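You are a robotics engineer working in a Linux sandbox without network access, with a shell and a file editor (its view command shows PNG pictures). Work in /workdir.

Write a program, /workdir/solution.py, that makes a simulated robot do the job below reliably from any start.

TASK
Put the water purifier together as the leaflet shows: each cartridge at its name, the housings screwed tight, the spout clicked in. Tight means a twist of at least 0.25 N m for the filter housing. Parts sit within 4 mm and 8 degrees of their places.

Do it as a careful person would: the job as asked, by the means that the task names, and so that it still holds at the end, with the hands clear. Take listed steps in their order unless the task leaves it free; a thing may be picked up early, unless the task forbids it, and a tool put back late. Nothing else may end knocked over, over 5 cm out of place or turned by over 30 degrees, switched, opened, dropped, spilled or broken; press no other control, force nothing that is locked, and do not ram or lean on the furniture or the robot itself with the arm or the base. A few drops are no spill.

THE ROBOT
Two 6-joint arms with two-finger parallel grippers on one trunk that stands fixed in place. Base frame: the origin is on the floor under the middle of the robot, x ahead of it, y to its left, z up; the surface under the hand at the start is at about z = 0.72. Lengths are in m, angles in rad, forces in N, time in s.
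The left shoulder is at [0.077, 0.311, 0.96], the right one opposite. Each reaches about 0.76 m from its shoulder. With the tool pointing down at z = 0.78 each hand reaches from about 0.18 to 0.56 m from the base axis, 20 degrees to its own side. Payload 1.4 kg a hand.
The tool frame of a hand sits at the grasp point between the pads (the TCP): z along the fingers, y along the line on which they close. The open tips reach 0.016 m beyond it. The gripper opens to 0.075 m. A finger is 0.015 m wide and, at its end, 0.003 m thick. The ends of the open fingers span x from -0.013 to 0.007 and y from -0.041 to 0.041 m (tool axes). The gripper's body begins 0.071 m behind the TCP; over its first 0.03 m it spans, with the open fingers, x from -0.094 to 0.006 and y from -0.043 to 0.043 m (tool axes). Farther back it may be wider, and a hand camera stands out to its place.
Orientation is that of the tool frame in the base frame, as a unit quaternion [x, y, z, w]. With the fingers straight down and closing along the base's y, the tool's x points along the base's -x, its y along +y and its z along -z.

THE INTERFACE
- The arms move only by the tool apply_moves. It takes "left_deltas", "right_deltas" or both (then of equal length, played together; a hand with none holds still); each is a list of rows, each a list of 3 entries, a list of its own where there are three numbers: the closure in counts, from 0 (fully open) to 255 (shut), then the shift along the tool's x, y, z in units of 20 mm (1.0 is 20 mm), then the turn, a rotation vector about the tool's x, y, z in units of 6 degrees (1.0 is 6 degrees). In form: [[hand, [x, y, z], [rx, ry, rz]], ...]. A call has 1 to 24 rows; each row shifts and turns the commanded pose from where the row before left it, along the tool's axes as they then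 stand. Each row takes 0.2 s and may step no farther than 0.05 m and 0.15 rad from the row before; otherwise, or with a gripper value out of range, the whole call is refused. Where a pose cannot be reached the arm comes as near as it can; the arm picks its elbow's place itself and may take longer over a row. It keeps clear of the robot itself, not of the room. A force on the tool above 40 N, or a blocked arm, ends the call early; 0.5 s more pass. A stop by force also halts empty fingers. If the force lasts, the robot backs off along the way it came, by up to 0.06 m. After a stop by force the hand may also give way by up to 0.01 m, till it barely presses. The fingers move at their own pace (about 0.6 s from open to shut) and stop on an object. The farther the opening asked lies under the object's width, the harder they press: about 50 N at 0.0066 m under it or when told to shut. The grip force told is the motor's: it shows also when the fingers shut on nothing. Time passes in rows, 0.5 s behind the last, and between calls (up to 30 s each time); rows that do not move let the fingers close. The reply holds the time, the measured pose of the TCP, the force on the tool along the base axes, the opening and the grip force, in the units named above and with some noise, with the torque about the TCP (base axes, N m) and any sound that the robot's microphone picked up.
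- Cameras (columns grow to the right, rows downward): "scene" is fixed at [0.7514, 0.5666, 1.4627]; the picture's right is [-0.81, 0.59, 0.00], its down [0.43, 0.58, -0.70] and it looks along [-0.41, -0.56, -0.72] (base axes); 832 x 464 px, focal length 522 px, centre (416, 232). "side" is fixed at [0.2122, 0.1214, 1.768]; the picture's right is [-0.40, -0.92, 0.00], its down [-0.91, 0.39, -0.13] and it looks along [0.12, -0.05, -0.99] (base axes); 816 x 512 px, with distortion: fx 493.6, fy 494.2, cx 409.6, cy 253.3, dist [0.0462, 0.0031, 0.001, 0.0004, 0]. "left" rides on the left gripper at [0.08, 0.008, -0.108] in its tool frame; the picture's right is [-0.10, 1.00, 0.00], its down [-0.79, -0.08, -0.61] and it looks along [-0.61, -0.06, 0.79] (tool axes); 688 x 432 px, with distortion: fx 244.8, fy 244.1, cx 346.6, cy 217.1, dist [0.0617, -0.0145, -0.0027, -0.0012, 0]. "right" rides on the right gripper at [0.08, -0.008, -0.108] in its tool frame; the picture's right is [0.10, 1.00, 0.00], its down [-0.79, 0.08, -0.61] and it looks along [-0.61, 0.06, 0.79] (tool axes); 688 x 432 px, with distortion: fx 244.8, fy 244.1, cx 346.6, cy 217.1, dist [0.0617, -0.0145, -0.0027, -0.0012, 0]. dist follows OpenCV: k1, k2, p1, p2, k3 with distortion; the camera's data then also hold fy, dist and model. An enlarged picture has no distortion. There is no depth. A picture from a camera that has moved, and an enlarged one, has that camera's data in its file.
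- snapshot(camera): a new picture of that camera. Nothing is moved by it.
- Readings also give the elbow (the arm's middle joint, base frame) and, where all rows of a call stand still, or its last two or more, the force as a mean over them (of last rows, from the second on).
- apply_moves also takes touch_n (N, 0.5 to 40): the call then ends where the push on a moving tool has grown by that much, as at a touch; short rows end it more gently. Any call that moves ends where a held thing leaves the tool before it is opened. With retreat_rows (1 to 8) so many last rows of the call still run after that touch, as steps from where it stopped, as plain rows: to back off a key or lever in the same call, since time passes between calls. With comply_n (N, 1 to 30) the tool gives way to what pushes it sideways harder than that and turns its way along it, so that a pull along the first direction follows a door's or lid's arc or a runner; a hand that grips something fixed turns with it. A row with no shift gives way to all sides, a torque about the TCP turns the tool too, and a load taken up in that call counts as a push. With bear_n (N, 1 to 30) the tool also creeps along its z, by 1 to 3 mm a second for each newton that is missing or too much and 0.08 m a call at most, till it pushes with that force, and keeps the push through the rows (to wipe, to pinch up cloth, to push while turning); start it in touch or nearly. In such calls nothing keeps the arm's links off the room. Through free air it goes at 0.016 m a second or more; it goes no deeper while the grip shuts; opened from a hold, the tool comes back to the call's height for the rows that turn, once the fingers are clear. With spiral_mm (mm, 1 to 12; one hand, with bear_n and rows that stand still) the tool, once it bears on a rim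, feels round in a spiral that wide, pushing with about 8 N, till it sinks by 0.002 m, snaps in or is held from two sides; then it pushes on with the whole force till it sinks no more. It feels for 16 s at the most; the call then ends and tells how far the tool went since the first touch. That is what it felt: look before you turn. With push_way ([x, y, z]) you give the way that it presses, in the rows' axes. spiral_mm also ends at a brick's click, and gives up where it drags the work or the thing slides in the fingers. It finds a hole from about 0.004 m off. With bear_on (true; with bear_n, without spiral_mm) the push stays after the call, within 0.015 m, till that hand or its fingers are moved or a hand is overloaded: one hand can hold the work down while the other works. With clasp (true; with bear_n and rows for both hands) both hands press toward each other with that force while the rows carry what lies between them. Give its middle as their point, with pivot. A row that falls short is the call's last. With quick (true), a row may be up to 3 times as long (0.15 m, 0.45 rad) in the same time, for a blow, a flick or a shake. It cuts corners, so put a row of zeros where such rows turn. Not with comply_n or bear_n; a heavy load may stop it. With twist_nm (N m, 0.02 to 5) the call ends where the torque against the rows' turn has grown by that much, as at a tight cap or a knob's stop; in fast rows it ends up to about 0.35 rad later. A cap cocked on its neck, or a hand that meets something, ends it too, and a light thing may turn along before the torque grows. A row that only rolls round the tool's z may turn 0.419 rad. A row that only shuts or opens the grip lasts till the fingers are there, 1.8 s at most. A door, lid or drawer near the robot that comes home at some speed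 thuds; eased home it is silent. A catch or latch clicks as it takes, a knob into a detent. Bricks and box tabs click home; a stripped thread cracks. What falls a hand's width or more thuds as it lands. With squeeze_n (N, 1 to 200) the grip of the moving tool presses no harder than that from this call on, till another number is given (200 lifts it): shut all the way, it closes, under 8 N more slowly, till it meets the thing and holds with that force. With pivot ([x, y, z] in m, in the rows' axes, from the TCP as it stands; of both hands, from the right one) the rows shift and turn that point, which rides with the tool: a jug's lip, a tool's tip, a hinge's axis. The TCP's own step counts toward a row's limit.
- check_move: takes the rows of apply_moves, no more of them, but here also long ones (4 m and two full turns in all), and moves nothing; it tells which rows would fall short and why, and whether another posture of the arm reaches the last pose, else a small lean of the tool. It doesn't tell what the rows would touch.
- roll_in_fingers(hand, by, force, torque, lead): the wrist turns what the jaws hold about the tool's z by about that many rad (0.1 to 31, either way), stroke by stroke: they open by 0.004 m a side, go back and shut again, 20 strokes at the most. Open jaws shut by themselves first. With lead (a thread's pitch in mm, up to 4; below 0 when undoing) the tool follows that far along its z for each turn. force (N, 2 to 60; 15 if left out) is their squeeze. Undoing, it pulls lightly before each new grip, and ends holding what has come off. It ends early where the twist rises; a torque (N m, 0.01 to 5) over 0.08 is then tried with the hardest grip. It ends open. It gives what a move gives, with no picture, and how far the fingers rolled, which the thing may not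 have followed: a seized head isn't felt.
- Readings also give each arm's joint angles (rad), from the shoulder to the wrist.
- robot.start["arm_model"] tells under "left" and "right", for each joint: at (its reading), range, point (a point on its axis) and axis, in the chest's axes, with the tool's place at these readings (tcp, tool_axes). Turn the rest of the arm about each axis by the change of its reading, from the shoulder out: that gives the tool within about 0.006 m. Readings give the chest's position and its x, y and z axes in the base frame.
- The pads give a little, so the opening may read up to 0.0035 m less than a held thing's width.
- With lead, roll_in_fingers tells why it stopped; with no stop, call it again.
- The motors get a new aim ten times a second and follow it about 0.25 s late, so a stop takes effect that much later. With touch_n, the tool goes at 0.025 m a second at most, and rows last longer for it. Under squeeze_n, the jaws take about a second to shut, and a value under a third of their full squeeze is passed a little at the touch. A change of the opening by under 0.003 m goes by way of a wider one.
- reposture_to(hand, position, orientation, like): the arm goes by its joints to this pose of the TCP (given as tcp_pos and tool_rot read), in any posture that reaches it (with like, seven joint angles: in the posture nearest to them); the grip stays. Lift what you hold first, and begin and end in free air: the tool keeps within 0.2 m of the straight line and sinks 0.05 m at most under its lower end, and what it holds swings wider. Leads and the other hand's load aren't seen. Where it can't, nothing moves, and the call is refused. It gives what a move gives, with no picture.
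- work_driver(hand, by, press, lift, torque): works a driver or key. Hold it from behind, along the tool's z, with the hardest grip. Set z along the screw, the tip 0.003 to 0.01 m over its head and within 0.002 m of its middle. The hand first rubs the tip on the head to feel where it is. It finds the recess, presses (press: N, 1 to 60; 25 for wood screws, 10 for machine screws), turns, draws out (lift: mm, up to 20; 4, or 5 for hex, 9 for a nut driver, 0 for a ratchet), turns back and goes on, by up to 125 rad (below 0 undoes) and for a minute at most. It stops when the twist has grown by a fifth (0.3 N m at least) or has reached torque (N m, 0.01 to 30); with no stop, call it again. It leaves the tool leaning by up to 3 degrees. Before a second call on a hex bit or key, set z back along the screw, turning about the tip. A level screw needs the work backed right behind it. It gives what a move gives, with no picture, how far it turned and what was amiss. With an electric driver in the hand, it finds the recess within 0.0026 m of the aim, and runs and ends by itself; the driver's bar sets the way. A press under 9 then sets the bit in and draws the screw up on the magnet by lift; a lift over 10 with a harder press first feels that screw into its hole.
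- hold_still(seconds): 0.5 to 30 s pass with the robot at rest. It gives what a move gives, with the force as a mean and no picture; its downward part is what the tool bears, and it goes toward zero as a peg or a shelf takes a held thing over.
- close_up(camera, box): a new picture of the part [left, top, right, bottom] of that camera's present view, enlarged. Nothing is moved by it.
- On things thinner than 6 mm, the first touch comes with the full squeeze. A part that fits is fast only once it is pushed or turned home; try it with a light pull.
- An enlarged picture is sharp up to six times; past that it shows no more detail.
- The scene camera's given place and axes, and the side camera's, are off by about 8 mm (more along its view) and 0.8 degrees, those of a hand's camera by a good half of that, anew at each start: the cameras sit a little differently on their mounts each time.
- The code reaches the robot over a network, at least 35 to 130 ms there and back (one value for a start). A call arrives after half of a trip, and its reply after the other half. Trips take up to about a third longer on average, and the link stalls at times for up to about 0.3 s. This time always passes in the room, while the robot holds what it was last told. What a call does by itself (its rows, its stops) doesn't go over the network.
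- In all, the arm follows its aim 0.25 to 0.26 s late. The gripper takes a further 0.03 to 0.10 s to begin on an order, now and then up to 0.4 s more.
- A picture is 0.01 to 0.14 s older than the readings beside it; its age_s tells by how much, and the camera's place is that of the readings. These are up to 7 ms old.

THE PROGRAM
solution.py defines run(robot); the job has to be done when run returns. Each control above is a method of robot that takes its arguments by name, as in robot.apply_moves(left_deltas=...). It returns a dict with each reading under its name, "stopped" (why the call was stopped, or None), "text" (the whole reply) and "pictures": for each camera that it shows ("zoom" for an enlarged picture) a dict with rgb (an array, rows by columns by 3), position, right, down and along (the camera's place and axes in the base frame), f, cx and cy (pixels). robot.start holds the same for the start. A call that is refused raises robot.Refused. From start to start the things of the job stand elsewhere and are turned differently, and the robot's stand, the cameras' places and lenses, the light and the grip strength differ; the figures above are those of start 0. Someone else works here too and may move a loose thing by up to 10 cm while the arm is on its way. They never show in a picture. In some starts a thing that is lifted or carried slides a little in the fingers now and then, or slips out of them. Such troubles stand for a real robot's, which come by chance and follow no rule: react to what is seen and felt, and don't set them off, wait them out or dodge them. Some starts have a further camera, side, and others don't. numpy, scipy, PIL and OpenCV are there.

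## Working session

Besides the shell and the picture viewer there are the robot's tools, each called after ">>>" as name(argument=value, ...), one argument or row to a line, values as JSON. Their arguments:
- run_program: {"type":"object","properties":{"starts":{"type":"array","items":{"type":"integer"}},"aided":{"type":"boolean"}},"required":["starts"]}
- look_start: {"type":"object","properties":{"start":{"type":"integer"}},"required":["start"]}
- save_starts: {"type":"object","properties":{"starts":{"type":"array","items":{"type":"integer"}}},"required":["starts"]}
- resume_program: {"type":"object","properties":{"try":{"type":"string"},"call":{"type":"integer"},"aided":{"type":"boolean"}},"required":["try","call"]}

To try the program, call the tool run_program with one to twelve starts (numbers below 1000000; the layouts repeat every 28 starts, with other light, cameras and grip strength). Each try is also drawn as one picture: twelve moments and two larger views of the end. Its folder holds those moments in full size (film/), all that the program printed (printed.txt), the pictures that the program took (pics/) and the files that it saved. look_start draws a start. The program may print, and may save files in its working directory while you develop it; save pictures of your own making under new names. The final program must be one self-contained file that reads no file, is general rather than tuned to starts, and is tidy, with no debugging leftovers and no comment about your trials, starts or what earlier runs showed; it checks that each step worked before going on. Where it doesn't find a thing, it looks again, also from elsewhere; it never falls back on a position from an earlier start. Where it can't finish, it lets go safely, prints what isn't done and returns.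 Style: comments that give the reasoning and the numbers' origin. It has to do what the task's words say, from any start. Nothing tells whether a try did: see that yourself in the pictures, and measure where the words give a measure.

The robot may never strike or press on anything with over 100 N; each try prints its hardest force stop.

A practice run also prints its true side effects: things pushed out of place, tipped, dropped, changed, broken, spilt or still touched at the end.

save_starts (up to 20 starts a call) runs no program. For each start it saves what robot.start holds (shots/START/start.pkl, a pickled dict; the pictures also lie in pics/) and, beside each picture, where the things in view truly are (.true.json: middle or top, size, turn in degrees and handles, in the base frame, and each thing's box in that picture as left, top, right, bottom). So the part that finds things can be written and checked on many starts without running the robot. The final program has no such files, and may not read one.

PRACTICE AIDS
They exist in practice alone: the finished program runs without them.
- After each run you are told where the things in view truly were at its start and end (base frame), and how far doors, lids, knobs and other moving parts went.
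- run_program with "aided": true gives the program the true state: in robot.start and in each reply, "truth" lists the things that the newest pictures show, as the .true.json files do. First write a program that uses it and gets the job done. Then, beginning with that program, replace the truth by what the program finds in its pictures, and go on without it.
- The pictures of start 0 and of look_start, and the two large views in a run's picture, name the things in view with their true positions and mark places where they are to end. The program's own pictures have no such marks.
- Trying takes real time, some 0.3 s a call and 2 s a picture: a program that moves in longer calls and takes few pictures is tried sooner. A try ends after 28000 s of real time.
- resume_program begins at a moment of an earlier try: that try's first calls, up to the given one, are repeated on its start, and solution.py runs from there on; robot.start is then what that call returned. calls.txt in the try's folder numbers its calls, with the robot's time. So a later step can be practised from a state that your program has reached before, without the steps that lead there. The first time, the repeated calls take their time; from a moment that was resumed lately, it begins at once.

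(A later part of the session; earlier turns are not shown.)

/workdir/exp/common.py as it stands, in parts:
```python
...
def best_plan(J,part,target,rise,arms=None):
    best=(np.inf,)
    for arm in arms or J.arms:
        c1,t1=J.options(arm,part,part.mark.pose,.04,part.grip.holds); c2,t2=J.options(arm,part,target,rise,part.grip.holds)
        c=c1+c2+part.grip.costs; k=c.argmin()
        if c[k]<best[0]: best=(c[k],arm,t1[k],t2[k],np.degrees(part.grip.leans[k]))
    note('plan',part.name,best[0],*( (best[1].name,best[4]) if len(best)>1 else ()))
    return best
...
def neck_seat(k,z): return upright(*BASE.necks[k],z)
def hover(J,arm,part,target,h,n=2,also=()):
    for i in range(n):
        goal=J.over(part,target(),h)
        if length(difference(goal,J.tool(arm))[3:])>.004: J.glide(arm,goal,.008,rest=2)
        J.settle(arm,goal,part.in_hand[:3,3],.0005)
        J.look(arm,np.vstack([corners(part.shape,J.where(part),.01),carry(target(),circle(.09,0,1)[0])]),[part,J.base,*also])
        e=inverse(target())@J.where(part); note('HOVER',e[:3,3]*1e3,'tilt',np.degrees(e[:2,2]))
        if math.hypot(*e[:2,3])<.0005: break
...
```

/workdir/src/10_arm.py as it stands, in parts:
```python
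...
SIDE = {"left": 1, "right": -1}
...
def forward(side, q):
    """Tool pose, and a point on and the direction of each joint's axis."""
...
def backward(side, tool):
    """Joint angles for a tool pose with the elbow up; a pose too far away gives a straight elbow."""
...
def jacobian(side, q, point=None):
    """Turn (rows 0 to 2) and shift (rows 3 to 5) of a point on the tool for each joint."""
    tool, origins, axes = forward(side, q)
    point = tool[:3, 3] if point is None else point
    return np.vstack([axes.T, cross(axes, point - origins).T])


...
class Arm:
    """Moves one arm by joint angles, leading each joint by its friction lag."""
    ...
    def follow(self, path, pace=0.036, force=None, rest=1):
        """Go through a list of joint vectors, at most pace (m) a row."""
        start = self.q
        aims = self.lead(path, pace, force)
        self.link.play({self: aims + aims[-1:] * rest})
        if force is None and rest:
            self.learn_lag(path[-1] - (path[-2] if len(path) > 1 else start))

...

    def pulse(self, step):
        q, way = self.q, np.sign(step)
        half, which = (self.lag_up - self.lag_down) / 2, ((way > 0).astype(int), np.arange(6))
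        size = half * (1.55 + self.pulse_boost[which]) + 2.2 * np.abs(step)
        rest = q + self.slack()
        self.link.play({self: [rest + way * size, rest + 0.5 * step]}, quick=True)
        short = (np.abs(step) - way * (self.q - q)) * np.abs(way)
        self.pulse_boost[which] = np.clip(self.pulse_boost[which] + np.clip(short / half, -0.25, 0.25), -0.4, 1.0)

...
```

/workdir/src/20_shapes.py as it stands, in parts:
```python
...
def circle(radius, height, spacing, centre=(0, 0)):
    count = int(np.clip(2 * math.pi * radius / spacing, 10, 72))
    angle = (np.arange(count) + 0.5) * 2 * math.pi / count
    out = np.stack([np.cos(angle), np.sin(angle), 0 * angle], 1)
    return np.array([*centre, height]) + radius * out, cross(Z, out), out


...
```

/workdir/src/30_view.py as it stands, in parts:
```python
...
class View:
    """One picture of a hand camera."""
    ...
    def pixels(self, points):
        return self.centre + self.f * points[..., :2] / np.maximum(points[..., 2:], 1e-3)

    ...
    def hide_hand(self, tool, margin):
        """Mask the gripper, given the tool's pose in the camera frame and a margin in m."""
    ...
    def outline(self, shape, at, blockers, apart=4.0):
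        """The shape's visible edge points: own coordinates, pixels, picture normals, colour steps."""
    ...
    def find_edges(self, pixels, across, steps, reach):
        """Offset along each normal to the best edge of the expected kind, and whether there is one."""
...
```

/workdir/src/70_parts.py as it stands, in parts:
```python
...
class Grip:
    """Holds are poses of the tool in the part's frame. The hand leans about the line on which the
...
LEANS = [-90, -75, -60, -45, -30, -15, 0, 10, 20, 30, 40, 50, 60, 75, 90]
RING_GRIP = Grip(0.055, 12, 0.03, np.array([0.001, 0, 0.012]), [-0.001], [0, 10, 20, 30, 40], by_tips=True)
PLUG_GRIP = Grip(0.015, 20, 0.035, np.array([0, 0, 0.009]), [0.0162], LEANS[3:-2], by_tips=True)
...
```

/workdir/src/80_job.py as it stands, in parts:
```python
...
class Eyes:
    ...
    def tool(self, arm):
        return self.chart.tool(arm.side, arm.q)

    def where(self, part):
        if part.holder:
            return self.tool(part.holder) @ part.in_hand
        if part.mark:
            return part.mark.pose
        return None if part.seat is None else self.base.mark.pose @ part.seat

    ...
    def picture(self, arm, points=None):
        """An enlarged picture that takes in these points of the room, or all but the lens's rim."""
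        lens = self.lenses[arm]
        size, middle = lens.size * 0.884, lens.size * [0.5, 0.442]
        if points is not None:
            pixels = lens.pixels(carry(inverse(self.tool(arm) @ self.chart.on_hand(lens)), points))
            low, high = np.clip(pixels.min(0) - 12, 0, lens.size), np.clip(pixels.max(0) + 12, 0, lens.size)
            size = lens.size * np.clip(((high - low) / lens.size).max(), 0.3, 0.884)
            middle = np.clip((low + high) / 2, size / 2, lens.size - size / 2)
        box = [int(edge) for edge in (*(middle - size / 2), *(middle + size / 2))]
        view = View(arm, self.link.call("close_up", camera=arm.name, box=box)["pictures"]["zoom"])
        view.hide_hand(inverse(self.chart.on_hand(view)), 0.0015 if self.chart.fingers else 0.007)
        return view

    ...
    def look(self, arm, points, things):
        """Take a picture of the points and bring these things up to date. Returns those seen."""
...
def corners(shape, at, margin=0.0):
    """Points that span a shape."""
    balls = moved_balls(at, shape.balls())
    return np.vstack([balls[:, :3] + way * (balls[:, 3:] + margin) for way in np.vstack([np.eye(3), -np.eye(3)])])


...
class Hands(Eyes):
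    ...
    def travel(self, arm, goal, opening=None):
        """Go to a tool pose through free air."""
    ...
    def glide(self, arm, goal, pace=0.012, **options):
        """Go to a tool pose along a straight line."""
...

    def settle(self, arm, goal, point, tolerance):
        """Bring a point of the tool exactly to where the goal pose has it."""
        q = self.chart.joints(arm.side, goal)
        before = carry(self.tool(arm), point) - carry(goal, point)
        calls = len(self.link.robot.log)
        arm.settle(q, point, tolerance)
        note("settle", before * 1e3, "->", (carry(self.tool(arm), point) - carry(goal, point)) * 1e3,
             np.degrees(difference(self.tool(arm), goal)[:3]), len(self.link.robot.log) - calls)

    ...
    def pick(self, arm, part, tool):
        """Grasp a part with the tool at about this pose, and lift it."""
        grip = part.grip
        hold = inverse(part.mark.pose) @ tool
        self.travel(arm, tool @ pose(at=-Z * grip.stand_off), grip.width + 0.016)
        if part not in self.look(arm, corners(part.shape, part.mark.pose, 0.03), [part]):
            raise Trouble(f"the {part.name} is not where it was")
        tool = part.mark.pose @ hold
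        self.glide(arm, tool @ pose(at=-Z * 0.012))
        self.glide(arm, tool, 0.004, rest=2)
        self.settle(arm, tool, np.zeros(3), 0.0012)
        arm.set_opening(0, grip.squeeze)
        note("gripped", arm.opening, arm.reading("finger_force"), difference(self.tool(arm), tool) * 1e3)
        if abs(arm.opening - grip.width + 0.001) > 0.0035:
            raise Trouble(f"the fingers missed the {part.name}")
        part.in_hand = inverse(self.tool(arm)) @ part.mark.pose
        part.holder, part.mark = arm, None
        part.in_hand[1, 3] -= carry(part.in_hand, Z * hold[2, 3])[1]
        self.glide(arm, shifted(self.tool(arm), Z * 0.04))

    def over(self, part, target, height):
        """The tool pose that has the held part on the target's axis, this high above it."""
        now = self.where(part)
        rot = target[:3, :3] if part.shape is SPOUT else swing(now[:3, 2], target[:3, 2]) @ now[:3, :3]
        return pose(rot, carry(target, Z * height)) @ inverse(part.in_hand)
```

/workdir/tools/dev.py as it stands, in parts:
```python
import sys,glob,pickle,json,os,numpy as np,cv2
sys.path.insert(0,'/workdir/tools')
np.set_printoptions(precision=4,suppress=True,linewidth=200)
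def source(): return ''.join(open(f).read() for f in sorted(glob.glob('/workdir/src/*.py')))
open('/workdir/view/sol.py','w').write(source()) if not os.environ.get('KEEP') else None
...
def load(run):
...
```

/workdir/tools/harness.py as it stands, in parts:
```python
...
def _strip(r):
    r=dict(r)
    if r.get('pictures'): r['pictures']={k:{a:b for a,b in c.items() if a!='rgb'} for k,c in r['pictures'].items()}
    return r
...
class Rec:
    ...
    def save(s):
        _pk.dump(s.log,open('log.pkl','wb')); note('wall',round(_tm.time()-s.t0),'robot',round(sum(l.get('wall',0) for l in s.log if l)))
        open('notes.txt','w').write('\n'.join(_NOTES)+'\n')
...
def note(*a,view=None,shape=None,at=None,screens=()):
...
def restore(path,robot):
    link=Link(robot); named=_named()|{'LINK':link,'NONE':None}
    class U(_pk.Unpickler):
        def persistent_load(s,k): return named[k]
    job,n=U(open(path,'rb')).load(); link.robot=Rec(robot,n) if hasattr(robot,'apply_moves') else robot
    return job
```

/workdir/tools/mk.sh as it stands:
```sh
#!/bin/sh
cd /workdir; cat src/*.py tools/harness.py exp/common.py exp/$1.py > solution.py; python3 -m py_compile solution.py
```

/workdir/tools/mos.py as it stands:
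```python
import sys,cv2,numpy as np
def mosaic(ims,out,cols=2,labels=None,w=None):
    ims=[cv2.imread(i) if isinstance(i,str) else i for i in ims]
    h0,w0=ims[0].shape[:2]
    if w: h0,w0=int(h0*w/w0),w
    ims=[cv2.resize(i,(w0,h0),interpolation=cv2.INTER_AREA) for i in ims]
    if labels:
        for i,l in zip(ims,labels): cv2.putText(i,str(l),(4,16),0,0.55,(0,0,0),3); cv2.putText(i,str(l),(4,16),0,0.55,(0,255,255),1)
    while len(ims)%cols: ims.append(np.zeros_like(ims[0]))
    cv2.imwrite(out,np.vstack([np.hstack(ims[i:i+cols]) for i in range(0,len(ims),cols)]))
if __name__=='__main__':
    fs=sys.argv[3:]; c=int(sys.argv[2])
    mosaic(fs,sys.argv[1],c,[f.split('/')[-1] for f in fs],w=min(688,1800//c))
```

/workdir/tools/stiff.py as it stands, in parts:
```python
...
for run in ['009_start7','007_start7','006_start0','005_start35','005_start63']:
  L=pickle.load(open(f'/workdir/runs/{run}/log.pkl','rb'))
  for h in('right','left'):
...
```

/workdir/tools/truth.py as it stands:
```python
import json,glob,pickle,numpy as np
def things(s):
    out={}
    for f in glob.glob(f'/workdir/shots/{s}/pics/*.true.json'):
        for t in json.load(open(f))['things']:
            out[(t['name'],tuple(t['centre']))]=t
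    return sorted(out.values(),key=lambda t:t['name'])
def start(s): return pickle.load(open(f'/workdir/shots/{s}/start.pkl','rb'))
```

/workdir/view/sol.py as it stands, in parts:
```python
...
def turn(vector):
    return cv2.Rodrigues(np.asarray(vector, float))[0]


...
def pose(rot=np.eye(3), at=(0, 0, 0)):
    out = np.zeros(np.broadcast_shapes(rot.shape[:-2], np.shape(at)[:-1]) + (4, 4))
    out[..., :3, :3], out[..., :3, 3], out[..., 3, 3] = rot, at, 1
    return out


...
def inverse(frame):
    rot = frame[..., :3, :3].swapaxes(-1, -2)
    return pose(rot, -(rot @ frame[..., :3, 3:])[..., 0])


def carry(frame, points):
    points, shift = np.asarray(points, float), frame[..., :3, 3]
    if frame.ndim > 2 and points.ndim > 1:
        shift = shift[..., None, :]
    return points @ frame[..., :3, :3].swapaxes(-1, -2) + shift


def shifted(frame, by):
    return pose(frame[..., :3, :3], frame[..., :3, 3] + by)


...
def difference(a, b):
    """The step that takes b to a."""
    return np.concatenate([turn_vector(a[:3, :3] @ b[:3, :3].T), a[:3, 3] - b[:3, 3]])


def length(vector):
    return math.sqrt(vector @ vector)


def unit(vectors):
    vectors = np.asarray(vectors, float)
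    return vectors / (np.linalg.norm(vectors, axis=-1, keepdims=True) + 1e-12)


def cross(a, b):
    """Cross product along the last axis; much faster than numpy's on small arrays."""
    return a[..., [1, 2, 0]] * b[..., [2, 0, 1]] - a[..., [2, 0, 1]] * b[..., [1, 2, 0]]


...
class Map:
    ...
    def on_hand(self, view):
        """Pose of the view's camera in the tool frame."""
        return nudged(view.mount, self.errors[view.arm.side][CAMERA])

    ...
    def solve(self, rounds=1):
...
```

```bash
cd /workdir; export OMP_NUM_THREADS=1; cat runs/016_start10/notes.txt; ls runs/016_start10/fit*|tr '\n' ' '
```

```text
16 plan seal ring 1.158 left 20
16 travel left 1 [0.321 0.297 0.78 ]
18 observe seal ring (0.94 136)
18   surprise 3.4 shift [1.4 0.3 3.1]
26 settle [-2.6 -1.3 -1.1] -> [ 0.036 -0.964  0.043] [ 0.032 -0.183  0.012] 6
27 gripped 0.0548 10.8 [ 0.3 -2.8 -0.2  0.1 -1.1  0. ]
28 travel left 1 [0.296 0.139 0.814]
30 held seal ring (0.96 116 [ 1.   6.  -4.9  0.5  0.8  0.3])
30 observe base (0.83 255)
30   surprise 3.5 shift [-2.4  1.7  1.6]
37 settle [-4.8  2.9 -3.4] -> [-0.102  0.173  0.124] [0.34  0.13  0.077] 6
38 held seal ring (0.98 126 [ -5.3 -77.9   6.9  -0.   -0.4  -0.4])
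38 observe base (0.91 97)
38   surprise 4 shift [-0.3  0.   2.6]
38 HOVER [-0.4 -0.9 18. ] tilt [-4.2 -0.6]
44 settle [-0.905 -0.521  0.993] -> [-1.9 -0.6 -0.2] [0.261 0.017 0.003] 6
45 held seal ring (0.96 123 [-1.7 -3.1  2.1  0.1 -0.1  0.6])
45 observe base (0.92 81)
45   surprise 3.5 shift [-0.7 -0.1  2. ]
45 HOVER [-1.7 -1.3 16.4] tilt [ 0.001 -0.354]
48 settle [-2.1 -0.1 -0.6] -> [-0.069 -0.263  0.106] [ 0.008 -0.288  0.204] 3
49 held seal ring (0.98 126 [ 0.1  2.5 -0.3  0.1  0.1 -0.4])
49 observe base (0.92 83)
49   surprise 3.8 shift [-0.6 -0.2  1.6]
49 HOVER [-0.5 -0.  17.5] tilt [-0.106 -0.215]
50 DOWN [-2.9 -0.5  1.3] tilt [0.408 0.09 ] F [0.2 0.5 5.2] open 0.0548
51 held seal ring (0.98 59 [ 0.5  7.3 -0.9  0.2  0.1  0.2])
51 observe base (0.63 121)
51   surprise 1.1 shift [-0.322 -0.491 -0.415]
51 DOWN [-2.  -0.6  1. ] tilt [0.733 0.128] F [0.2 0.5 5.2] open 0.0548
55 observe base (0.79 183)
55   surprise 1.8 shift [ 0.898 -0.221 -0.747]
55 observe seal ring (1 71)
55   surprise 1.5 shift [-0.  -0.1 -3. ]
55 RESULT seal ring [-99.9   7.3  31.6] tilt [0.344 0.28 ]
55 plan seal ring 1.104 left 20
55 travel left 2 [0.411 0.295 0.78 ]
57 observe seal ring (0.94 136)
57   surprise 2 shift [ 0.8 -0.1 -1.2]
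59 settle [ 0.071 -0.488  0.215] -> [ 0.071 -0.488  0.215] [-0.129  0.041  0.005] 0
60 gripped 0.0549 12.1 [-2.  -6.7  0.8  2.1 -0.2  0.7]
61 travel left 1 [0.365 0.091 0.814]
63 held seal ring (0.96 123 [-0.2  2.9 -0.5  0.3  0.7  0.3])
63 observe base (0.87 301)
63   surprise 2.3 shift [-1.6  0.9 -0.1]
70 settle [-1.5  3.3 -1.4] -> [-0.5 -1.7  0.8] [-0.085 -0.181 -0.457] 6
71 held seal ring (0.98 127 [ 0.3 -3.8 -0.4 -0.4 -0.  -0.4])
71 observe base (0.84 231)
71   surprise 1.7 shift [-0.609  0.196 -0.108]
71 HOVER [ 1.1 -2.3 18.5] tilt [-0.509  0.033]
74 settle [-0.4 -2.5  1.5] -> [ 0.118 -0.074 -0.788] [-0.01   0.016  0.35 ] 3
75 held seal ring (0.98 126 [-0.101 -0.47   0.606  0.494 -0.372 -0.164])
75 observe base (0.85 216)
75   surprise 1.3 shift [-0.408  0.022 -0.348]
75 HOVER [-0.  -0.5 16.1] tilt [-0.047 -0.028]
80 settle [-0.343 -0.42  -0.85 ] -> [-0.396 -0.214 -0.358] [ 0.026 -0.025  0.019] 5
81 held seal ring (0.97 125 [ 0.3 -1.  -0.4 -0.1 -0.  -0.1])
81 observe base (0.85 217)
81   surprise 1.3 shift [-0.831  0.033 -0.267]
81 HOVER [-0.1  0.1 16.7] tilt [-0.06  -0.013]
82 DOWN [-0.9  0.3  7.5] tilt [-0.043 -0.109] F [-0.2  1.2  8.7] open 0.0549
83 held seal ring None
83 observe base (0.67 265)
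83   surprise 1.6 shift [-0.683 -0.937 -0.174]
83 DOWN [-0.4  0.1  8.3] tilt [-0.145 -0.152] F [-0.2  1.2  8.7] open 0.0549
87 observe base (0.75 325)
87   surprise 1.6 shift [ 0.355  0.112 -0.497]
87 observe seal ring (0.92 72)
87   surprise 17.9 shift [ 0.8  6.4 -5.7]
87 RESULT seal ring [-12.6   8.   37.8] tilt [10.7  0.3]
87 plan seal ring 1.109 left 20
87 travel left 2 [0.501 0.294 0.779]
89 observe seal ring (0.95 137)
89   surprise 2.4 shift [ 1.  -0.1 -0.3]
91 settle [-0.32  -0.394 -0.48 ] -> [-0.32  -0.394 -0.48 ] [ 0.088 -0.09  -0.007] 0
92 gripped 0.0544 9.9 [-0.7 -4.3  0.3  1.5 -0.3 -0.5]
93 travel left 1 [0.434 0.043 0.814]
95 held seal ring (0.96 119 [ 19.1  -2.  -29.5  -0.5   0.4   0.4])
95 observe base (0.95 213)
95   surprise 3.2 shift [-1.6  1.   0.7]
102 settle [-0.9  1.2 -0.1] -> [-0.635  0.181 -0.695] [ 0.166  0.252 -0.126] 6
103 held seal ring (0.98 125 [ 2.5 -1.6 -3.6  0.1 -0.  -0.5])
103 observe base (0.8 252)
103   surprise 2.8 shift [ 0.104 -0.072  0.473]
103 HOVER [-0.4 -1.7 17.4] tilt [0.043 0.292]
106 settle [-1.3 -1.2  0.4] -> [ 0.455 -0.14   0.179] [-0.178 -0.032  0.051] 3
107 held seal ring (0.98 124 [ 1.5  2.3 -2.7  0.2  0.2 -0.3])
107 observe base (0.77 241)
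107   surprise 2.8 shift [ 0.085 -0.333  0.318]
107 HOVER [ 0.4  0.2 17.7] tilt [-0.062  0.244]
108 DOWN [-0.8  0.7  3.1] tilt [0.067 0.111] F [-0.9  0.8  3.9] open 0.0544
109 held seal ring (1 53 [-0.5 -1.3  0.8  0.5 -0.1 -0. ])
109 observe base (0.73 336)
109   surprise 1.9 shift [ 0.135 -0.887  0.123]
109 DOWN [-0.8  0.4  3.3] tilt [-0.088  0.107] F [-0.9  0.8  3.9] open 0.0544
113 observe base (0.8 425)
113   surprise 2 shift [-1.3  0.6 -0.3]
113 observe seal ring (1 65)
113   surprise 1.8 shift [-0.7  1.3 -1.7]
113 RESULT seal ring [69.2  8.5 31.4] tilt [-0.123  0.084]
113 CHECKPOINT rings 113
113 wall 171 robot 165
runs/016_start10/fit_0018.jpg runs/016_start10/fit_0030.jpg runs/016_start10/fit_0038.jpg runs/016_start10/fit_0045.jpg runs/016_start10/fit_0049.jpg runs/016_start10/fit_0051.jpg runs/016_start10/fit_0055.jpg runs/016_start10/fit_0057.jpg runs/016_start10/fit_0063.jpg runs/016_start10/fit_0071.jpg runs/016_start10/fit_0075.jpg runs/016_start10/fit_0081.jpg runs/016_start10/fit_0083.jpg runs/016_start10/fit_0087.jpg runs/016_start10/fit_0089.jpg runs/016_start10/fit_0095.jpg runs/016_start10/fit_0103.jpg runs/016_start10/fit_0107.jpg runs/016_start10/fit_0109.jpg runs/016_start10/fit_0113.jpg 
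```

```bash
cd /workdir; export OMP_NUM_THREADS=1; R=runs/016_start10; python3 tools/mos.py view/a.png 3 $R/fit_00{18,49,51,55,81,83,87}.jpg $R/fit_01{07,09}.jpg
```

```text
(no output)
```

View /workdir/view/a.png

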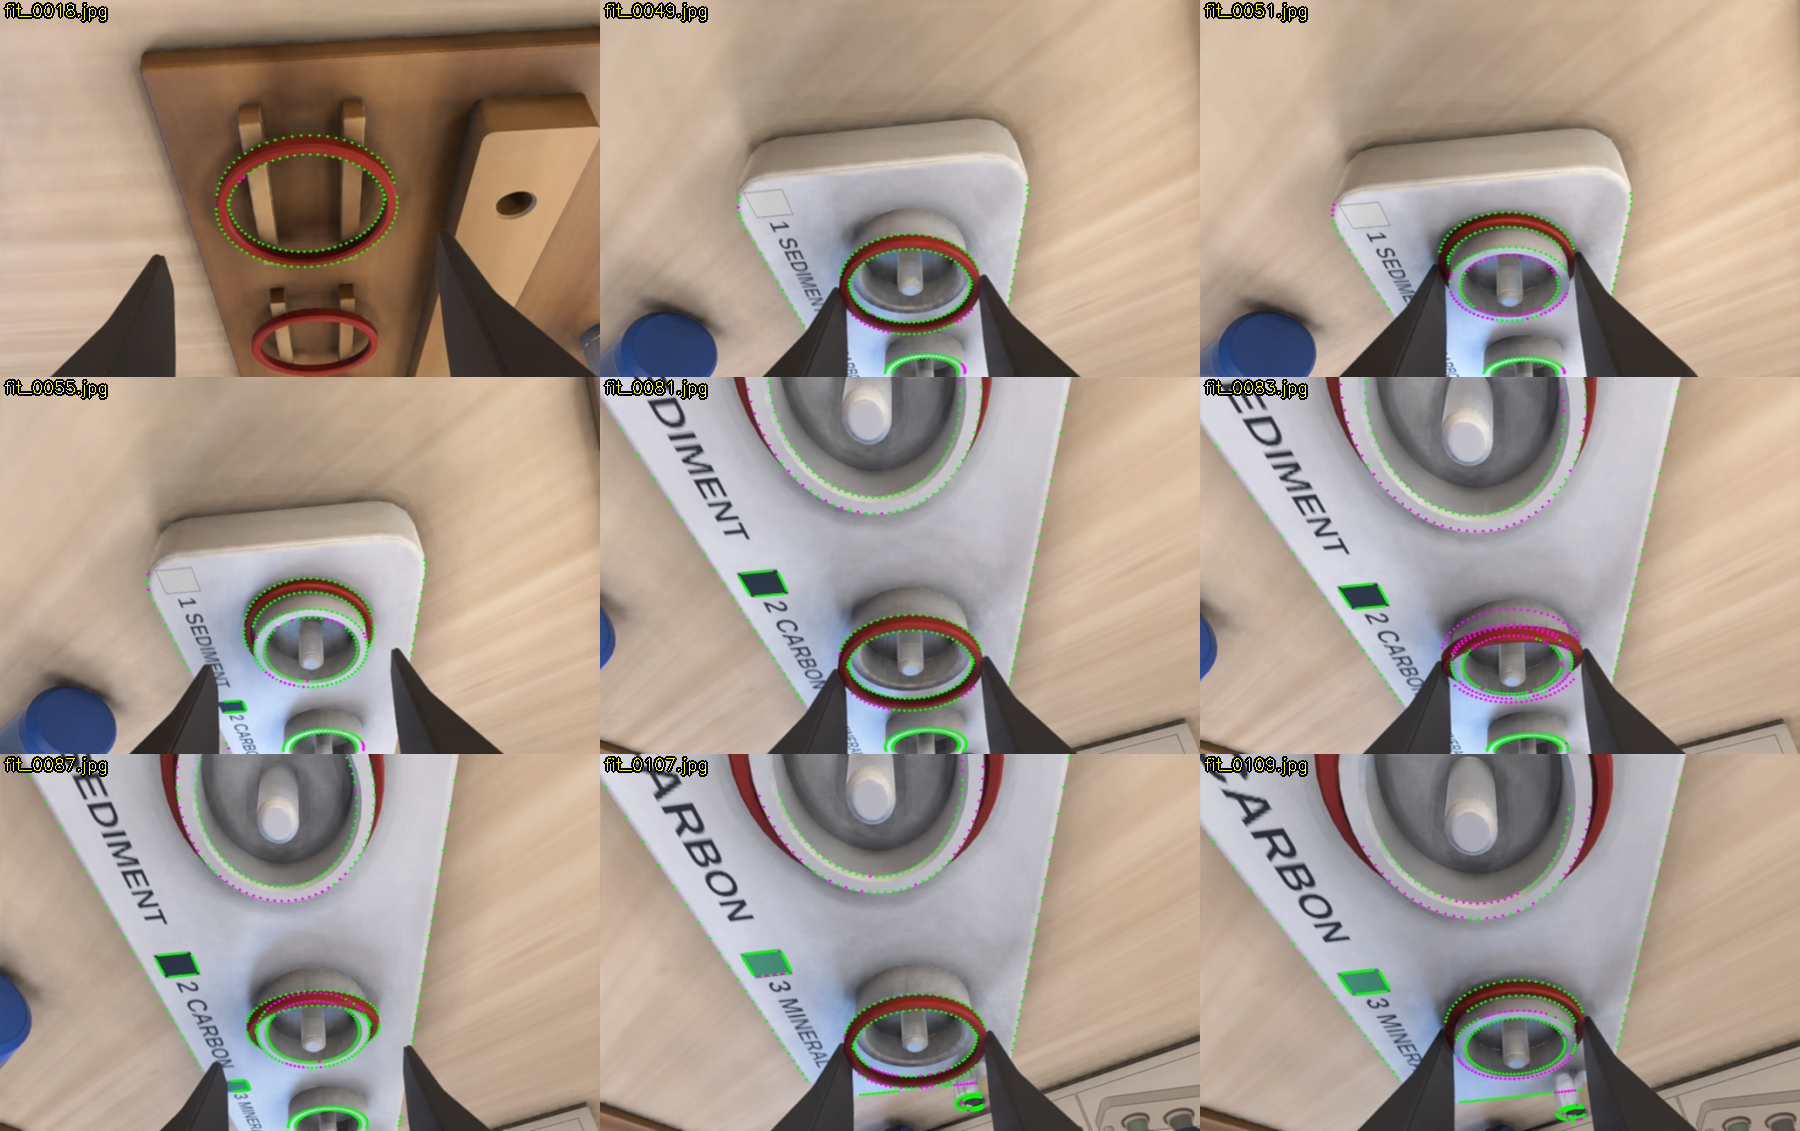

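```bash
cd /workdir; export OMP_NUM_THREADS=1; cat > tools/off.py <<'E'
import sys,glob,pickle,os,numpy as np,cv2,types,importlib.util
sys.path.insert(0,'/workdir/tools')
from mos import mosaic
from truth import things
_src=''.join(open(f).read() for f in sorted(glob.glob('/workdir/src/*.py')))+open('/workdir/tools/harness.py').read()+open('/workdir/exp/common.py').read()
_f='/workdir/view/sol_%s.py'%os.path.basename(sys.argv[0]).replace('.py','').replace('-','x'); open(_f,'w').write(_src); exec(compile(_src,_f,'exec'),globals())
def getlog(run): return pickle.load(open(f'/workdir/runs/{run}/log.pkl','rb'))
def state_at(run,n):
    return next(l['res'] for l in getlog(run)[n::-1] if l and 'time_s' in l.get('res',{}))
def offline(run,name):
    r=types.SimpleNamespace(start=None,log=[]); J=restore(f'/workdir/runs/{run}/ck_{name}.pkl',r)
    n=int([l for l in open(f'/workdir/runs/{run}/notes.txt') if 'CHECKPOINT '+name+' ' in l][0].split()[0]); J.link.readings=state_at(run,n); return J
def zooms(run):
    "call number -> picture dict"
    L=getlog(run); E=[l for l in L if l and l['name']=='close_up' and 'res' in l]
    fs=sorted(glob.glob(f'/workdir/runs/{run}/pics/*_zoom.png'),key=lambda f:int(f.split('/')[-1].split('_')[0]))[-len(E):]
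    return {e['n']:(e,f) for e,f in zip(E,fs)}
class FakeArm:
    def __init__(s,st,h): s.side=SIDE[h]; s.name=h; s.link=s; s.readings=st
    reading=Arm.reading; q=Arm.q; opening=Arm.opening
def oldview(run,n,J=None,_c={}):
    if run not in _c: _c[run]=zooms(run),getlog(run)
    e,f=_c[run][0][n]; c=dict(e['res']['pictures']['zoom']); c['rgb']=cv2.imread(f)[...,::-1].copy()
    st=next(l['res'] for l in _c[run][1][n::-1] if l and 'time_s' in l.get('res',{}))
    v=View(FakeArm(st,e['args']['camera']),c); v.hide_hand(inverse(J.chart.on_hand(v) if J else v.mount),.0015 if J else .007); return v
def draw(v,items,sc=1):
    im=cv2.resize(np.clip(np.exp(v.image[...,::-1])-12,0,255).astype(np.uint8),None,fx=sc,fy=sc,interpolation=cv2.INTER_CUBIC).copy()
    for shape,at,*bl in items:
        own,px,ac,st=v.outline(shape,at,bl[0] if bl else ())
        if len(px)==0: continue
        off,ok=v.find_edges(px,ac,st,2); ok&=abs(off)<1.2
        for p,k in zip((px+.5)*sc-.5,ok): cv2.circle(im,tuple((p*8).round().astype(int).tolist()),8,(0,255,0) if k else (255,0,255),-1,cv2.LINE_AA,3)
    return im
def crop(v,items,at,r,size=400):
    u=v.pixels(at); k=r*v.f/at[2]; sc=int(np.clip(round(size/2/k),1,6)); im=draw(v,items,sc)
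    return cv2.resize(cv2.getRectSubPix(im,(int(2*k*sc),)*2,tuple(map(float,(u+.5)*sc))),(size,size),interpolation=cv2.INTER_AREA)
E
cat > /tmp/a.py <<'E'
import sys; sys.path.insert(0,'/workdir/tools')
from off import *
np.set_printoptions(precision=1,suppress=True,linewidth=200,sign=' ')
L=getlog('016_start10'); J=offline('015_start10','survey'); T=forward(1,J.arms[0].aim)[0]; q=J.arms[0].q
for l in L[17:83]:
    if l['name']!='apply_moves': continue
    A=[]
    for c,s,r in l['args']['left_deltas']: T=T@pose(turn(np.array(r)*np.radians(6)),np.array(s)*.02); A.append(backward(1,T))
    q2=FakeArm(l['res'],'left').q
    if l['args'].get('quick'): print(l['n'],'P',(A[0]-q)*1e3,'rest',(A[1]-q)*1e3,'moved',(q2-q)*1e3)
    else: print(l['n'],len(A),'lag',(A[-1]-q2)*1e3,'moved',(q2-q)*1e3)
    q=q2
E
python3 /tmp/a.py | cut -c1-170
```

```text
17 14 lag [ -9.3 -21.5  15.8 -24.4  12.3 -16.8] moved [ -511.8  -261.9  1302.1 -1124.     54.3 -1086. ]
19 5 lag [-12.9  22.8 -19.6 -22.  -18.5  -8.3] moved [ -8.5 108.3 -17.  -89.1  -5.3   0.1]
20 5 lag [-10.1  23.1 -19.9 -28.  -12.6 -16.6] moved [ -4.   56.6  -8.1 -44.3  -6.3  -0.2]
21 P [-17.7 -43.1 -36.7 -41.2  27.7  -0.4] rest [-2.1 -1.1 -2.2 -3.5  0.8 -0.4] moved [ 5.5 -2.7 -9.1 -4.8  2.7  2.1]
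22 P [-27.6  41.8  40.   34.7  28.3 -25. ] rest [-4.   0.5  2.2 -1.1  1.  -0.9] moved [-5.2  3.3 14.6  8.9  0.2 -2. ]
23 P [-19.6 -44.4 -44.4 -47.   27.   -0.4] rest [-1.8 -1.6 -5.  -5.3  0.1 -0.4] moved [  1.4  -2.  -14.1 -12.    2.4   1.9]
24 P [-23.1  -0.2  36.7  31.7  -0.4  -0.4] rest [-2.2 -0.2  2.5 -0.6 -0.4 -0.4] moved [-6.1  0.3 14.7  0.4 -0.5 -1.9]
25 P [ 13.3 -43.7 -33.6 -32.3 -25.7  -0.4] rest [ 0.4 -1.3 -3.2 -3.1 -1.  -0.4] moved [ 4.5 -2.9 -1.  -4.4 -1.7 -0.1]
26 P [-19.2  -0.2 -32.4  -2.1  25.5  -0.4] rest [-1.7 -0.2 -1.9 -2.1  0.1 -0.4] moved [ 1.  -0.  -3.  -0.   1.4  2.2]
27 2 lag [-3.1 -0.6  1.9 -2.7 -1.1 -2.6] moved [ 0.4  0.5 -0.8  0.7 -0.2  0.1]
28 9 lag [ -0.1 -22.8 -17.4  28.1  -1.    0.1] moved [  -2.2 -160.3  -42.8  189.6    0.1   -2. ]
29 10 lag [ 11.4 -23.1 -20.6  27.7 -14.1  -8. ] moved [572.2 -31.8 -78.3 116.7 -41.5 -84.1]
31 6 lag [  4.   13.2  20.3 -40.1   9.7  11.8] moved [  20.2  112.6   41.5 -131.9    6.9   19. ]
32 P [-20.  -50.6 -40.2 -39.6 -24.3   0.6] rest [-0.5 -4.7 -3.8 -2.8 -0.7  0.6] moved [ 3.8 -9.9 -3.1 -6.7 -1.9 -0. ]
33 P [-29.7  -1.4  -0.7 -31.5  25.5   0.6] rest [-2.3 -1.4 -0.7 -0.9  0.3  0.6] moved [-1.3  0.1  0.2 -1.9  1.6  0.1]
34 P [-26.3  -1.4  -0.7   0.2  -0.3   0.6] rest [-1.5 -1.4 -0.7  0.2 -0.3  0.6] moved [-0.2 -0.   0.1  0.1  0.1 -0. ]
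35 P [-25.8  -1.4  -0.7 -29.   -0.3   0.6] rest [-1.4 -1.4 -0.7 -0.3 -0.3  0.6] moved [-0.1 -0.2 -0.1 -0.   0.1 -0. ]
36 P [-25.5  -1.4  -0.7   0.2  -0.3   0.6] rest [-1.3 -1.4 -0.7  0.2 -0.3  0.6] moved [ 0.  0.  0.  0.  0.  0.]
37 P [-25.5  -1.4  -0.7   0.2  -0.3   0.6] rest [-1.3 -1.4 -0.7  0.2 -0.3  0.6] moved [-3.5  0.5 -0.  -0.2  0.3 -0.1]
39 5 lag [ -9.6  22.1 -21.9  22.3 -15.4 -16.3] moved [ -6.5  52.1 -82.5 107.6 -10.3  -2.9]
40 P [-22.7  -1.2 -34.8 -31.3  24.7   0.6] rest [-0.7 -1.2 -2.  -0.8  0.3  0.6] moved [-7.8  0.1 -9.1  3.9  1.5 -0.1]
41 P [ 20.   37.5  27.4   0.  -25.6   0.6] rest [ 2.6 -0.1  0.4  0.  -1.3  0.6] moved [ 7.9  0.7  9.2 -0.2 -1.5  0.1]
42 P [-21.1  -1.2 -33.5 -40.5  24.5   0.6] rest [-0.8 -1.2 -2.8 -1.6  0.3  0.6] moved [ 5.3 -0.6 -0.  -1.7 -0.2  3. ]
43 P [-32.5  -1.2 -34.9 -40.5  29.9 -22.8] rest [-3.  -1.2 -2.4 -1.3  1.2 -0.2] moved [-0.3 -0.4 -0.2  0.   3.2 -1. ]
44 P [-30.2  -1.2 -36.2 -43.4  25.6 -22. ] rest [-2.4 -1.2 -2.1 -1.3  0.3  0.1] moved [ 0.   0.1  0.1 -2.   2.   1. ]
46 P [-28.8  -1.2 -42.1   0.  -23.5   0.6] rest [-2.1 -1.2 -3.   0.  -0.7  0.6] moved [-2.8  0.1  0.3  0.2 -1.5 -1.1]
47 P [-24.7  -1.2 -47.2   0.  -23.2   0.6] rest [-1.1 -1.2 -3.2  0.  -0.8  0.6] moved [-2.9 -0.7 -0.7 -0.2 -2.1  0. ]
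48 P [  0.3  -1.2 -48.    0.   -0.3   0.6] rest [ 0.3 -1.2 -2.6  0.  -0.3  0.6] moved [ 0.1  0.7 -3.6 -0.  -0.   0. ]
50 10 lag [ -0.4  22.7  12.9 -26.2 -13.6  -0.6] moved [ -1.5  54.7  16.6 -62.4  -5.3   0.1]
52 1 lag [-1.6  0.2 -1.4 -0.4 -2.3 -0.4] moved [ 1.9 -1.3  0.3 -0.1  2.   1. ]
53 2 lag [-3.2  0.9 -0.4 -1.9  3.  -2.5] moved [ 1.6 -0.7 -1.   1.6 -5.4  2.1]
54 6 lag [ -6.  -28.1  12.2  27.7   2.2 -12.1] moved [  -3.4 -117.     7.5  115.4    0.2   -3.1]
56 16 lag [-10.8  20.7 -22.7  18.2  16.9  12.3] moved [-574.2  226.9 -238.6  -51.8   50.1   80. ]
58 5 lag [ -7.3  18.  -22.8 -20.4  19.5  17.5] moved [ -4.7  62.7  -7.3 -68.2   4.9  10. ]
59 5 lag [ -4.5  20.6 -19.7 -25.1  17.   12.4] moved [ -0.1  40.6 -15.8 -26.1   2.1   4. ]
60 2 lag [ -3.8  20.4 -18.3 -18.8  16.7  12.4] moved [-0.7  0.2 -1.3 -6.3  0.3 -0.1]
61 9 lag [ -3.9 -31.3 -22.9  24.6   8.    7.3] moved [   0.5 -106.5  -30.5  143.4   -0.2    0.1]
62 11 lag [  8.8 -30.2 -19.8  25.5 -11.7 -16.2] moved [580.9 -37.2 -60.5  94.9 -49.  -94. ]
64 6 lag [ 12.9  25.5   2.1 -13.1  -6.   17. ] moved [   1.3   65.4   52.9 -130.9   -0.1    3. ]
65 P [ 18.5  -3.  -55.  -38.6 -22.   23. ] rest [ 2.  -3.  -4.4  0.9 -0.1  0.3] moved [ 1.9 -1.  -9.6 -4.   0.  -0. ]
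66 P [ 16.9  40.5  25.1  41.5 -22.5  23.8] rest [ 1.2 -1.9 -0.3  3.6  0.1  0.3] moved [-1.3  3.9  1.2  3.4 -1.3  0.1]
67 P [ 21.5  -3.  -41.2  39.3   0.6  -0.2] rest [ 1.8 -3.  -2.   3.   0.6 -0.2] moved [ 1.7  0.  -0.  -0.   0.1 -0. ]
68 P [20.  -3.  -1.3  1.7  0.6 -0.2] rest [ 1.  -3.  -1.3  1.7  0.6 -0.2] moved [ 0.2 -0.6  0.3  0.4 -0.1  0. ]
69 P [ 21.5  -3.  -42.2  40.7   0.6  -0.2] rest [ 0.9 -3.  -1.9  2.7  0.6 -0.2] moved [ 4.9 -0.6 -6.5  8.8  0.1 -0. ]
70 P [-26.   40.4  -1.3   1.7  25.   -0.2] rest [-1.3 -1.6 -1.3  1.7  1.  -0.2] moved [ 1.9  0.6 -0.3  0.3  1.  -0. ]
72 P [-32.   44.7  -1.3  33.4  26.6 -25.7] rest [-2.7 -1.1 -1.3  2.4  1.5 -0.8] moved [-0.3  8.6  0.3  1.   2.1 -0. ]
73 P [-31.  -44.8 -38.   33.8   0.6 -26.7] rest [-2.4 -4.7 -2.1  2.4  0.6 -0.7] moved [-3.8  0.3 -4.9  2.  -1.6 -0.1]
74 P [-24.5 -46.6  24.   35.1   0.6 -27.8] rest [-1.  -4.3 -0.8  2.8  0.6 -0.8] moved [-2.   0.1 -0.2  1.8 -0.   0. ]
76 P [-23.6 -48.6  -1.3  33.8   0.6  -0.2] rest [-0.8 -4.1 -1.3  2.4  0.6 -0.2] moved [-0.3 -0.6 -0.1  2.8  0.2 -0. ]
77 P [-22.9 -48.3 -33.    1.7   0.6  -0.2] rest [-0.6 -3.7 -1.7  1.7  0.6 -0.2] moved [ 0.2 -8.2  0.2 -0.4 -0.1  0. ]
78 P [-23.3  43.2  -1.3   1.7   0.6  -0.2] rest [-0.7 -0.4 -1.3  1.7  0.6 -0.2] moved [ 0.1  7.4 -0.3 -0.4 -0.   0. ]
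79 P [-23.6 -41.3  -1.3   1.7   0.6  -0.2] rest [-0.8 -3.5 -1.3  1.7  0.6 -0.2] moved [-0.  -0.2  0.   0.1 -0.   0. ]
80 P [-23.7  -3.   -1.3   1.7   0.6  -0.2] rest [-0.8 -3.  -1.3  1.7  0.6 -0.2] moved [-0.3  0.3 -0.4  0.6  0.1 -0. ]
82 10 lag [ -0.6  40.   17.2 -37.   -1.4   0.2] moved [  0.4  22.8  11.5 -34.2   1.8   0.1]
```

```bash
cd /workdir; cat exp/e3.py exp/e4.py exp/e5.py | cut -c1-220 | head -90; tail -c 1500 runs/009_start7/printed.txt
```

```text
def run(robot):
    b=Bot(robot)
    d=np.array([.007,.024,.02,.016,.012,.016])
    def go(h,R,p,it=1,**k):
        for i in range(it):
            b.dp[h]=d.copy(); b.dm[h]=-d
            b.goto(h,R,p,still=2,**k)
    def fz(cam,P,w):
        c=robot.start['pictures'][cam]; u=proj(c,P); hh=w*.6
        b.zoom(cam,[u[0]-w/2,max(0,u[1]-hh/2),u[0]+w/2,u[1]+hh/2])
    go('left',ori(0),[.28,.42,.98])
    h='right'; R=ori(36)
    go(h,R,[.33,-.13,.92])
    for g in (0,64,128,191,255):
        b.grip(h,g,6); b.zoom(h,[170,130,510,344]); b.zoom(h,[0,0,688,432])
    b.grip(h,0,4)
    fz('scene',np.array([.33,-.13,1.0]),230)
    go(h,ori(126),[.36,-.13,.92]); fz('scene',np.array([.33,-.13,1.0]),230)
    go(h,ori(20,45),[.4,-.15,.95]); fz('scene',np.array([.33,-.15,1.0]),230)
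    n=np.array([.414,-.045,.769])-[-.0038,.0045,-.0014]
    R=ori(90)
    go(h,R,n+[0,0,.08]); go(h,R,n+[0,0,.03],2); go(h,R,n,3)
    b.zoom(h,[170,80,510,294]); fz('scene',n,120)
    b.grip(h,255,8); b.zoom(h,[170,80,510,294])
    print(b.call('hold_still',seconds=1)['text'])
    go(h,R,n+[0,0,.05]); fz('scene',n,160)
    print(b.call('hold_still',seconds=1)['text'])
    R=ori(55); n=n+[-.06,-.06,0]
    go(h,R,n+[0,0,.05],2); b.zoom(h,[170,80,510,294]); fz('scene',n,160)
    print(b.call('hold_still',seconds=1)['text'])
    go(h,R,n+[0,0,.01],v=.01);go(h,R,n+[0,0,-.003],v=.01)
    b.grip(h,0,5); go(h,R,n+[0,0,.1])
    b.save()
def run(robot):
    b=Bot(robot); h='right'
    b.goto(h,ori(35,15),[.36,-.05,.98]); 
    def show(tag):
        print(b.n,tag,'lag',np.round((b.qc[h]-b.q(h))*1e3,1),'dq',np.round((b.q(h)-show.q)*1e3,1)); show.q=b.q(h)
    show.q=b.q(h)
    q=ik(h,ori(35,15),np.array([.40,-.03,.93]))
    D=np.array([.006,.031,.02,.02,.016,.015]); C=np.array([0,-.004,-.004,0,0,0])
    b.play(h,[b.qc[h]+(q-b.qc[h])*k/4 for k in(1,2,3,4)],2); show('go')
    rng=np.random.default_rng(0); s=np.array([1,1,-1,1,1,1])
    for rep,n in((1,24),(2,12)):
      for i in range(4):
        qd=q+rng.normal(size=6)*.006
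        b.play(h,[qd+C+(-1)**k*s*D*(1.9-1.2*k/(n-2)) if k<n-1 else qd+C for k in range(n) for _ in range(rep)],quick=True); show('dither%d'%rep)
    for amp in(1.3,1.6,1.9):
      for sg in(1,1,-1,-1):
        q0=b.q(h)+C; b.play(h,[q0+sg*s*D*amp,q0],quick=True); show('pulse%.1f'%(amp*sg))
    for a in(.03,.06):
      for i in range(5):
        qd=q+rng.normal(size=6)*.006
        b.play(h,[qd+C-s*(D+a),qd+C-s*(D+a),qd+C+s*D],2,quick=True); show('runup%.2f'%a)
    b.save()
def run(robot):
    b=Bot(robot); h='right'
    def show(tag):
        r=b.last; print(b.n,tag,'lag',np.round((b.qc[h]-b.q(h))*1e3,1),'p',r[h+'_tcp_pos'],'F',r[h+'_wrist_force'],r[h+'_torque'],r['time_s'],r['stopped'])
    b.goto(h,ori(25,30),[.29,-.17,.97]); b.grip(h,255)
    for R,p in((ori(25,30),[.30,-.175,.75]),(ori(25,0,25),[.29,-.16,.75])):
        b.goto(h,R,np.array(p)+[0,0,.08]); b.goto(h,R,p,still=2); show('above')
        for i in range(7):
            Rc,pc=fk(h,b.qc[h])[:2]; b.play(h,[ik(h,Rc,pc-[0,0,.008])],2); show('press')
        b.goto(h,R,np.array(p)+[0,0,.03],still=2)
    R,p=ori(25,0),np.array([.29,-.17,.77])
    b.goto(h,R,p,still=2); show('above')
    def probe(tag):
        q0=b.q(h); b.qc[h]=q0.copy(); Rc,pc=fk(h,q0)[:2]
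        qa=ik(h,Rc,pc+[0,0,.06]); s=np.array([1,1,-1,1,1,1])*.05
        b.play(h,[(q0+qa)/2,qa,qa-s,qa-s,qa-s/2,qa],3); l1=b.qc[h]-b.q(h)
        b.play(h,[qa+s,qa+s,qa+s/2,qa],3); l2=b.qc[h]-b.q(h); print(tag,'aim offset',-(l1+l2)/2*1e3,'band',(l1-l2)/2*1e3)
    r=b.call('apply_moves',right_deltas=[[255,[0,0,.5],[0,0,0]]]*8,touch_n=5); show('touch'); print(r['text'].split('\n')[-3:],[l for l in r['text'].split('\n') if ':' not in l[:32]])
    probe('after touch')
    q=ik(h,R,p); r=b.call('reposture_to',hand=h,position=list(p),orientation=list(Rot.from_matrix(R).as_quat()),like=list(np.insert(q,2,0))); b.qc[h]=q; show('repost')
    qa=q;s=np.array([1,1,-1,1,1,1])*.05
    b.play(h,[qa-s,qa-s,qa-s/2,qa],3); l1=b.qc[h]-b.q(h)
    b.play(h,[qa+s,qa+s,qa+s/2,qa],3); l2=b.qc[h]-b.q(h); print('aim offset',-(l1+l2)/2*1e3,'band',(l1-l2)/2*1e3)
    b.goto(h,R,[.29,-.17,.745],still=2)
    r=b.call('apply_moves',right_deltas=[[255,[0,0,0],[0,0,0]]]*8,bear_n=6); show('bear'); print([l for l in r['text'].split('\n') if not l.startswith(('left','right','chest'))])
    probe('after bear')
    b.save()
0.3 -2.1 -4. ] dq [-0.3  1.3 -0.1 -0.3  2.1  4. ]
17 pulse-1.6 lag [ 0.2 -3.7 -5.5  3.4 -0.1  2. ] dq [-0.2 -0.3  1.5 -3.4  0.1 -2. ]
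18 pulse-1.6 lag [  0.4  -1.  -10.    5.   -0.2   2. ] dq [-0.4 -3.   6.  -5.   0.2 -2. ]
19 pulse1.9 lag [-0.1 -9.7 -0.4 -2.9 -3.  -4. ] dq [ 0.1  5.7 -3.6  2.9  3.   4. ]
20 pulse1.9 lag [ -0.1 -10.1   1.3  -4.2  -2.   -2. ] dq [ 0.1  6.1 -5.3  4.2  2.   2. ]
21 pulse-1.9 lag [ 0.9 -1.2 -5.3  2.2  2.4  3.9] dq [-0.9 -2.8  1.3 -2.2 -2.4 -3.9]
22 pulse-1.9 lag [ 0.3 -1.9 -4.   0.6  0.9  3. ] dq [-0.3 -2.1 -0.  -0.6 -0.9 -3. ]
23 runup0.03 lag [  4.8  30.5 -37.7  29.5  10.8  11.1] dq [  0.6  -2.    0.2  -2.8 -14.2  -5.9]
24 runup0.03 lag [  1.4  27.8 -31.6  27.1  10.3  13.3] dq [-15.1  -2.8  -5.6  13.9  -6.6 -10.1]
25 runup0.03 lag [  2.1  25.1 -28.7  24.2  12.6  10.7] dq [ 4.4 -6.7  4.9 -4.3  6.8  5.1]
26 runup0.03 lag [  4.3  29.3 -30.8  24.3  10.9  11.4] dq [ 10.   10.8  -4.5 -10.3   0.    5. ]
27 runup0.03 lag [  2.7  26.  -27.3  23.4  11.3  11. ] dq [-1.9 -8.4  3.6  6.2 -4.7  1.9]
28 runup0.06 lag [ -1.8  20.9 -19.   17.5  10.3  12.7] dq [ -1.2  20.8 -18.1  10.    2.7 -13.9]
29 runup0.06 lag [ -3.8  20.2 -20.6  19.8   9.6  13.5] dq [-6.  -7.5  4.   9.3 -1.6 15.9]
30 runup0.06 lag [ -3.5  21.8 -22.   21.3  11.9  11.5] dq [  5.6   4.1  -4.7 -13.7   3.8  -1.9]
31 runup0.06 lag [ -3.1  18.8 -21.6  17.8  12.5   9.2] dq [  2.3 -10.   -5.8  -0.4   0.9   2. ]
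32 runup0.06 lag [ -1.8  17.7 -20.9  17.1  11.5  15.9] dq [-3.3 -1.9 12.5  1.4 -6.3 -8.9]
```

```bash
cd /workdir; export OMP_NUM_THREADS=1; python3 - <<'E'
p='/workdir/src/10_arm.py'; s=open(p).read()
a=s.index('    def settle('); b=s.index('    def pulse(')
s=s[:a]+'''    def settle(self, goal, point, way, tolerance, tries=8):
        """Bring a point in the tool frame onto the line along way on which the joints goal have it.

        Under a steady aim a joint breaks loose with a jump of 5 to 10 mrad, some mm at the tool. A
        pulse of one row moves it by as little as 1 mrad and leaves no tension behind. The wrist
        answers pulses most evenly, so it does the last millimetres alone.
        """
        sideways = np.eye(3) - np.outer(way, way)
        for _ in range(tries):
            q = self.q
            effect = jacobian(self.side, q, carry(forward(self.side, q)[0], point))
            turned, error = np.split(effect @ (goal - q), 2)
            off = length(sideways @ error)
            if abs(error @ way) > 0.002 or length(turned) > 0.035 or off > 0.005:
                step = np.where(np.abs(goal - q) > 0.003, goal - q, 0)
            elif off > tolerance:
                wrist, step = sideways @ effect[3:, 3:5], np.zeros(6)
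                step[3:5] = np.linalg.solve(wrist.T @ wrist + 0.001 * np.eye(2), wrist.T @ error)
                step[np.abs(step) < min(0.001, np.abs(step).max() / 2)] = 0
            else:
                return
            if np.abs(step).max() > 0.02:
                self.follow([q + step], rest=2)
            else:
                self.pulse(np.clip(step, -0.01, 0.01))

'''+s[b:]
open(p,'w').write(s)
p='/workdir/src/80_job.py'; s=open(p).read()
s=s.replace("def settle(self, arm, goal, point, tolerance):","def settle(self, arm, goal, point, way, tolerance):").replace("arm.settle(q, point, tolerance)","arm.settle(q, point, way, tolerance)")
s=s.replace("self.settle(arm, tool, np.zeros(3), 0.0012)","self.settle(arm, tool, np.zeros(3), tool[:3, 2], 0.001)")
open(p,'w').write(s)
p='/workdir/src/70_parts.py'; s=open(p).read()
s=s.replace("Grip(0.055, 12,","Grip(0.055, 45,")
open(p,'w').write(s)
p='/workdir/exp/common.py'; s=open(p).read()
s=s.replace("part.in_hand[:3,3],.0005)","part.in_hand[:3,3],Z,.0004)")
s+='''
def trial(J,arm,part,target,entry,off,down,pace=.002,also=(),force=None):
    "one insertion try with a deliberate offset (x towards the camera, y along the fingers' line)"
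    t=J.tool(arm); ax=unit(t[:3,0]*[1,1,0]); ay=cross(Z,ax); d=(off[0]*ax+off[1]*ay)*1e-3
    tg=lambda:shifted(target(),d)
    goal=J.over(part,tg(),entry); J.glide(arm,goal,.006,rest=2); J.settle(arm,goal,part.in_hand[:3,3],Z,.0004)
    old=part.in_hand
    J.look(arm,np.vstack([corners(part.shape,J.where(part),.01),carry(target(),circle(.07,0,1)[0])]),[part,J.base,*also])
    goal=J.over(part,tg(),entry); J.settle(arm,goal,part.in_hand[:3,3],Z,.0004)
    def rel(): e=J.where(part)[:3,3]-target()[:3,3]; return np.array([e@ax,e@ay,e[2]])*1e3
    a=rel(); J.glide(arm,J.over(part,tg(),down),pace,rest=2,force=force); b=rel()
    note('TRIAL',off,'pivoted',np.degrees(difference(part.in_hand,old)[1]),'from',a,'to',b,'F',np.array(arm.reading('wrist_force')))
'''
open(p,'w').write(s)
E
cat > exp/p2.py <<'E'
def run(robot):
    J=restore('/workdir/runs/015_start10/ck_survey.pkl',robot); robot=J.link.robot
    try:
        k=1; part=J.parts[k]; target=lambda:J.base.mark.pose@neck_seat(k,.03)
        c,arm,t1,t2,_=best_plan(J,part,shifted(target(),Z*.003),.05,J.arms[:1])
        J.pick(arm,part,t1); J.travel(arm,shifted(t2,Z*.03)); J.look(arm,None,[part,J.base])
        for off in [(0,0),(1,0),(-1,0),(0,1),(0,-1),(0,0),(2,0),(-2,0),(0,2),(0,-2),(0,0),(3,0),(-3,0)]:
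            trial(J,arm,part,target,.0155,off,.002)
            J.glide(arm,shifted(J.tool(arm),Z*.018),.004)
    finally: robot.save()
E
tools/mk.sh p2
```

```text
(no output)
```

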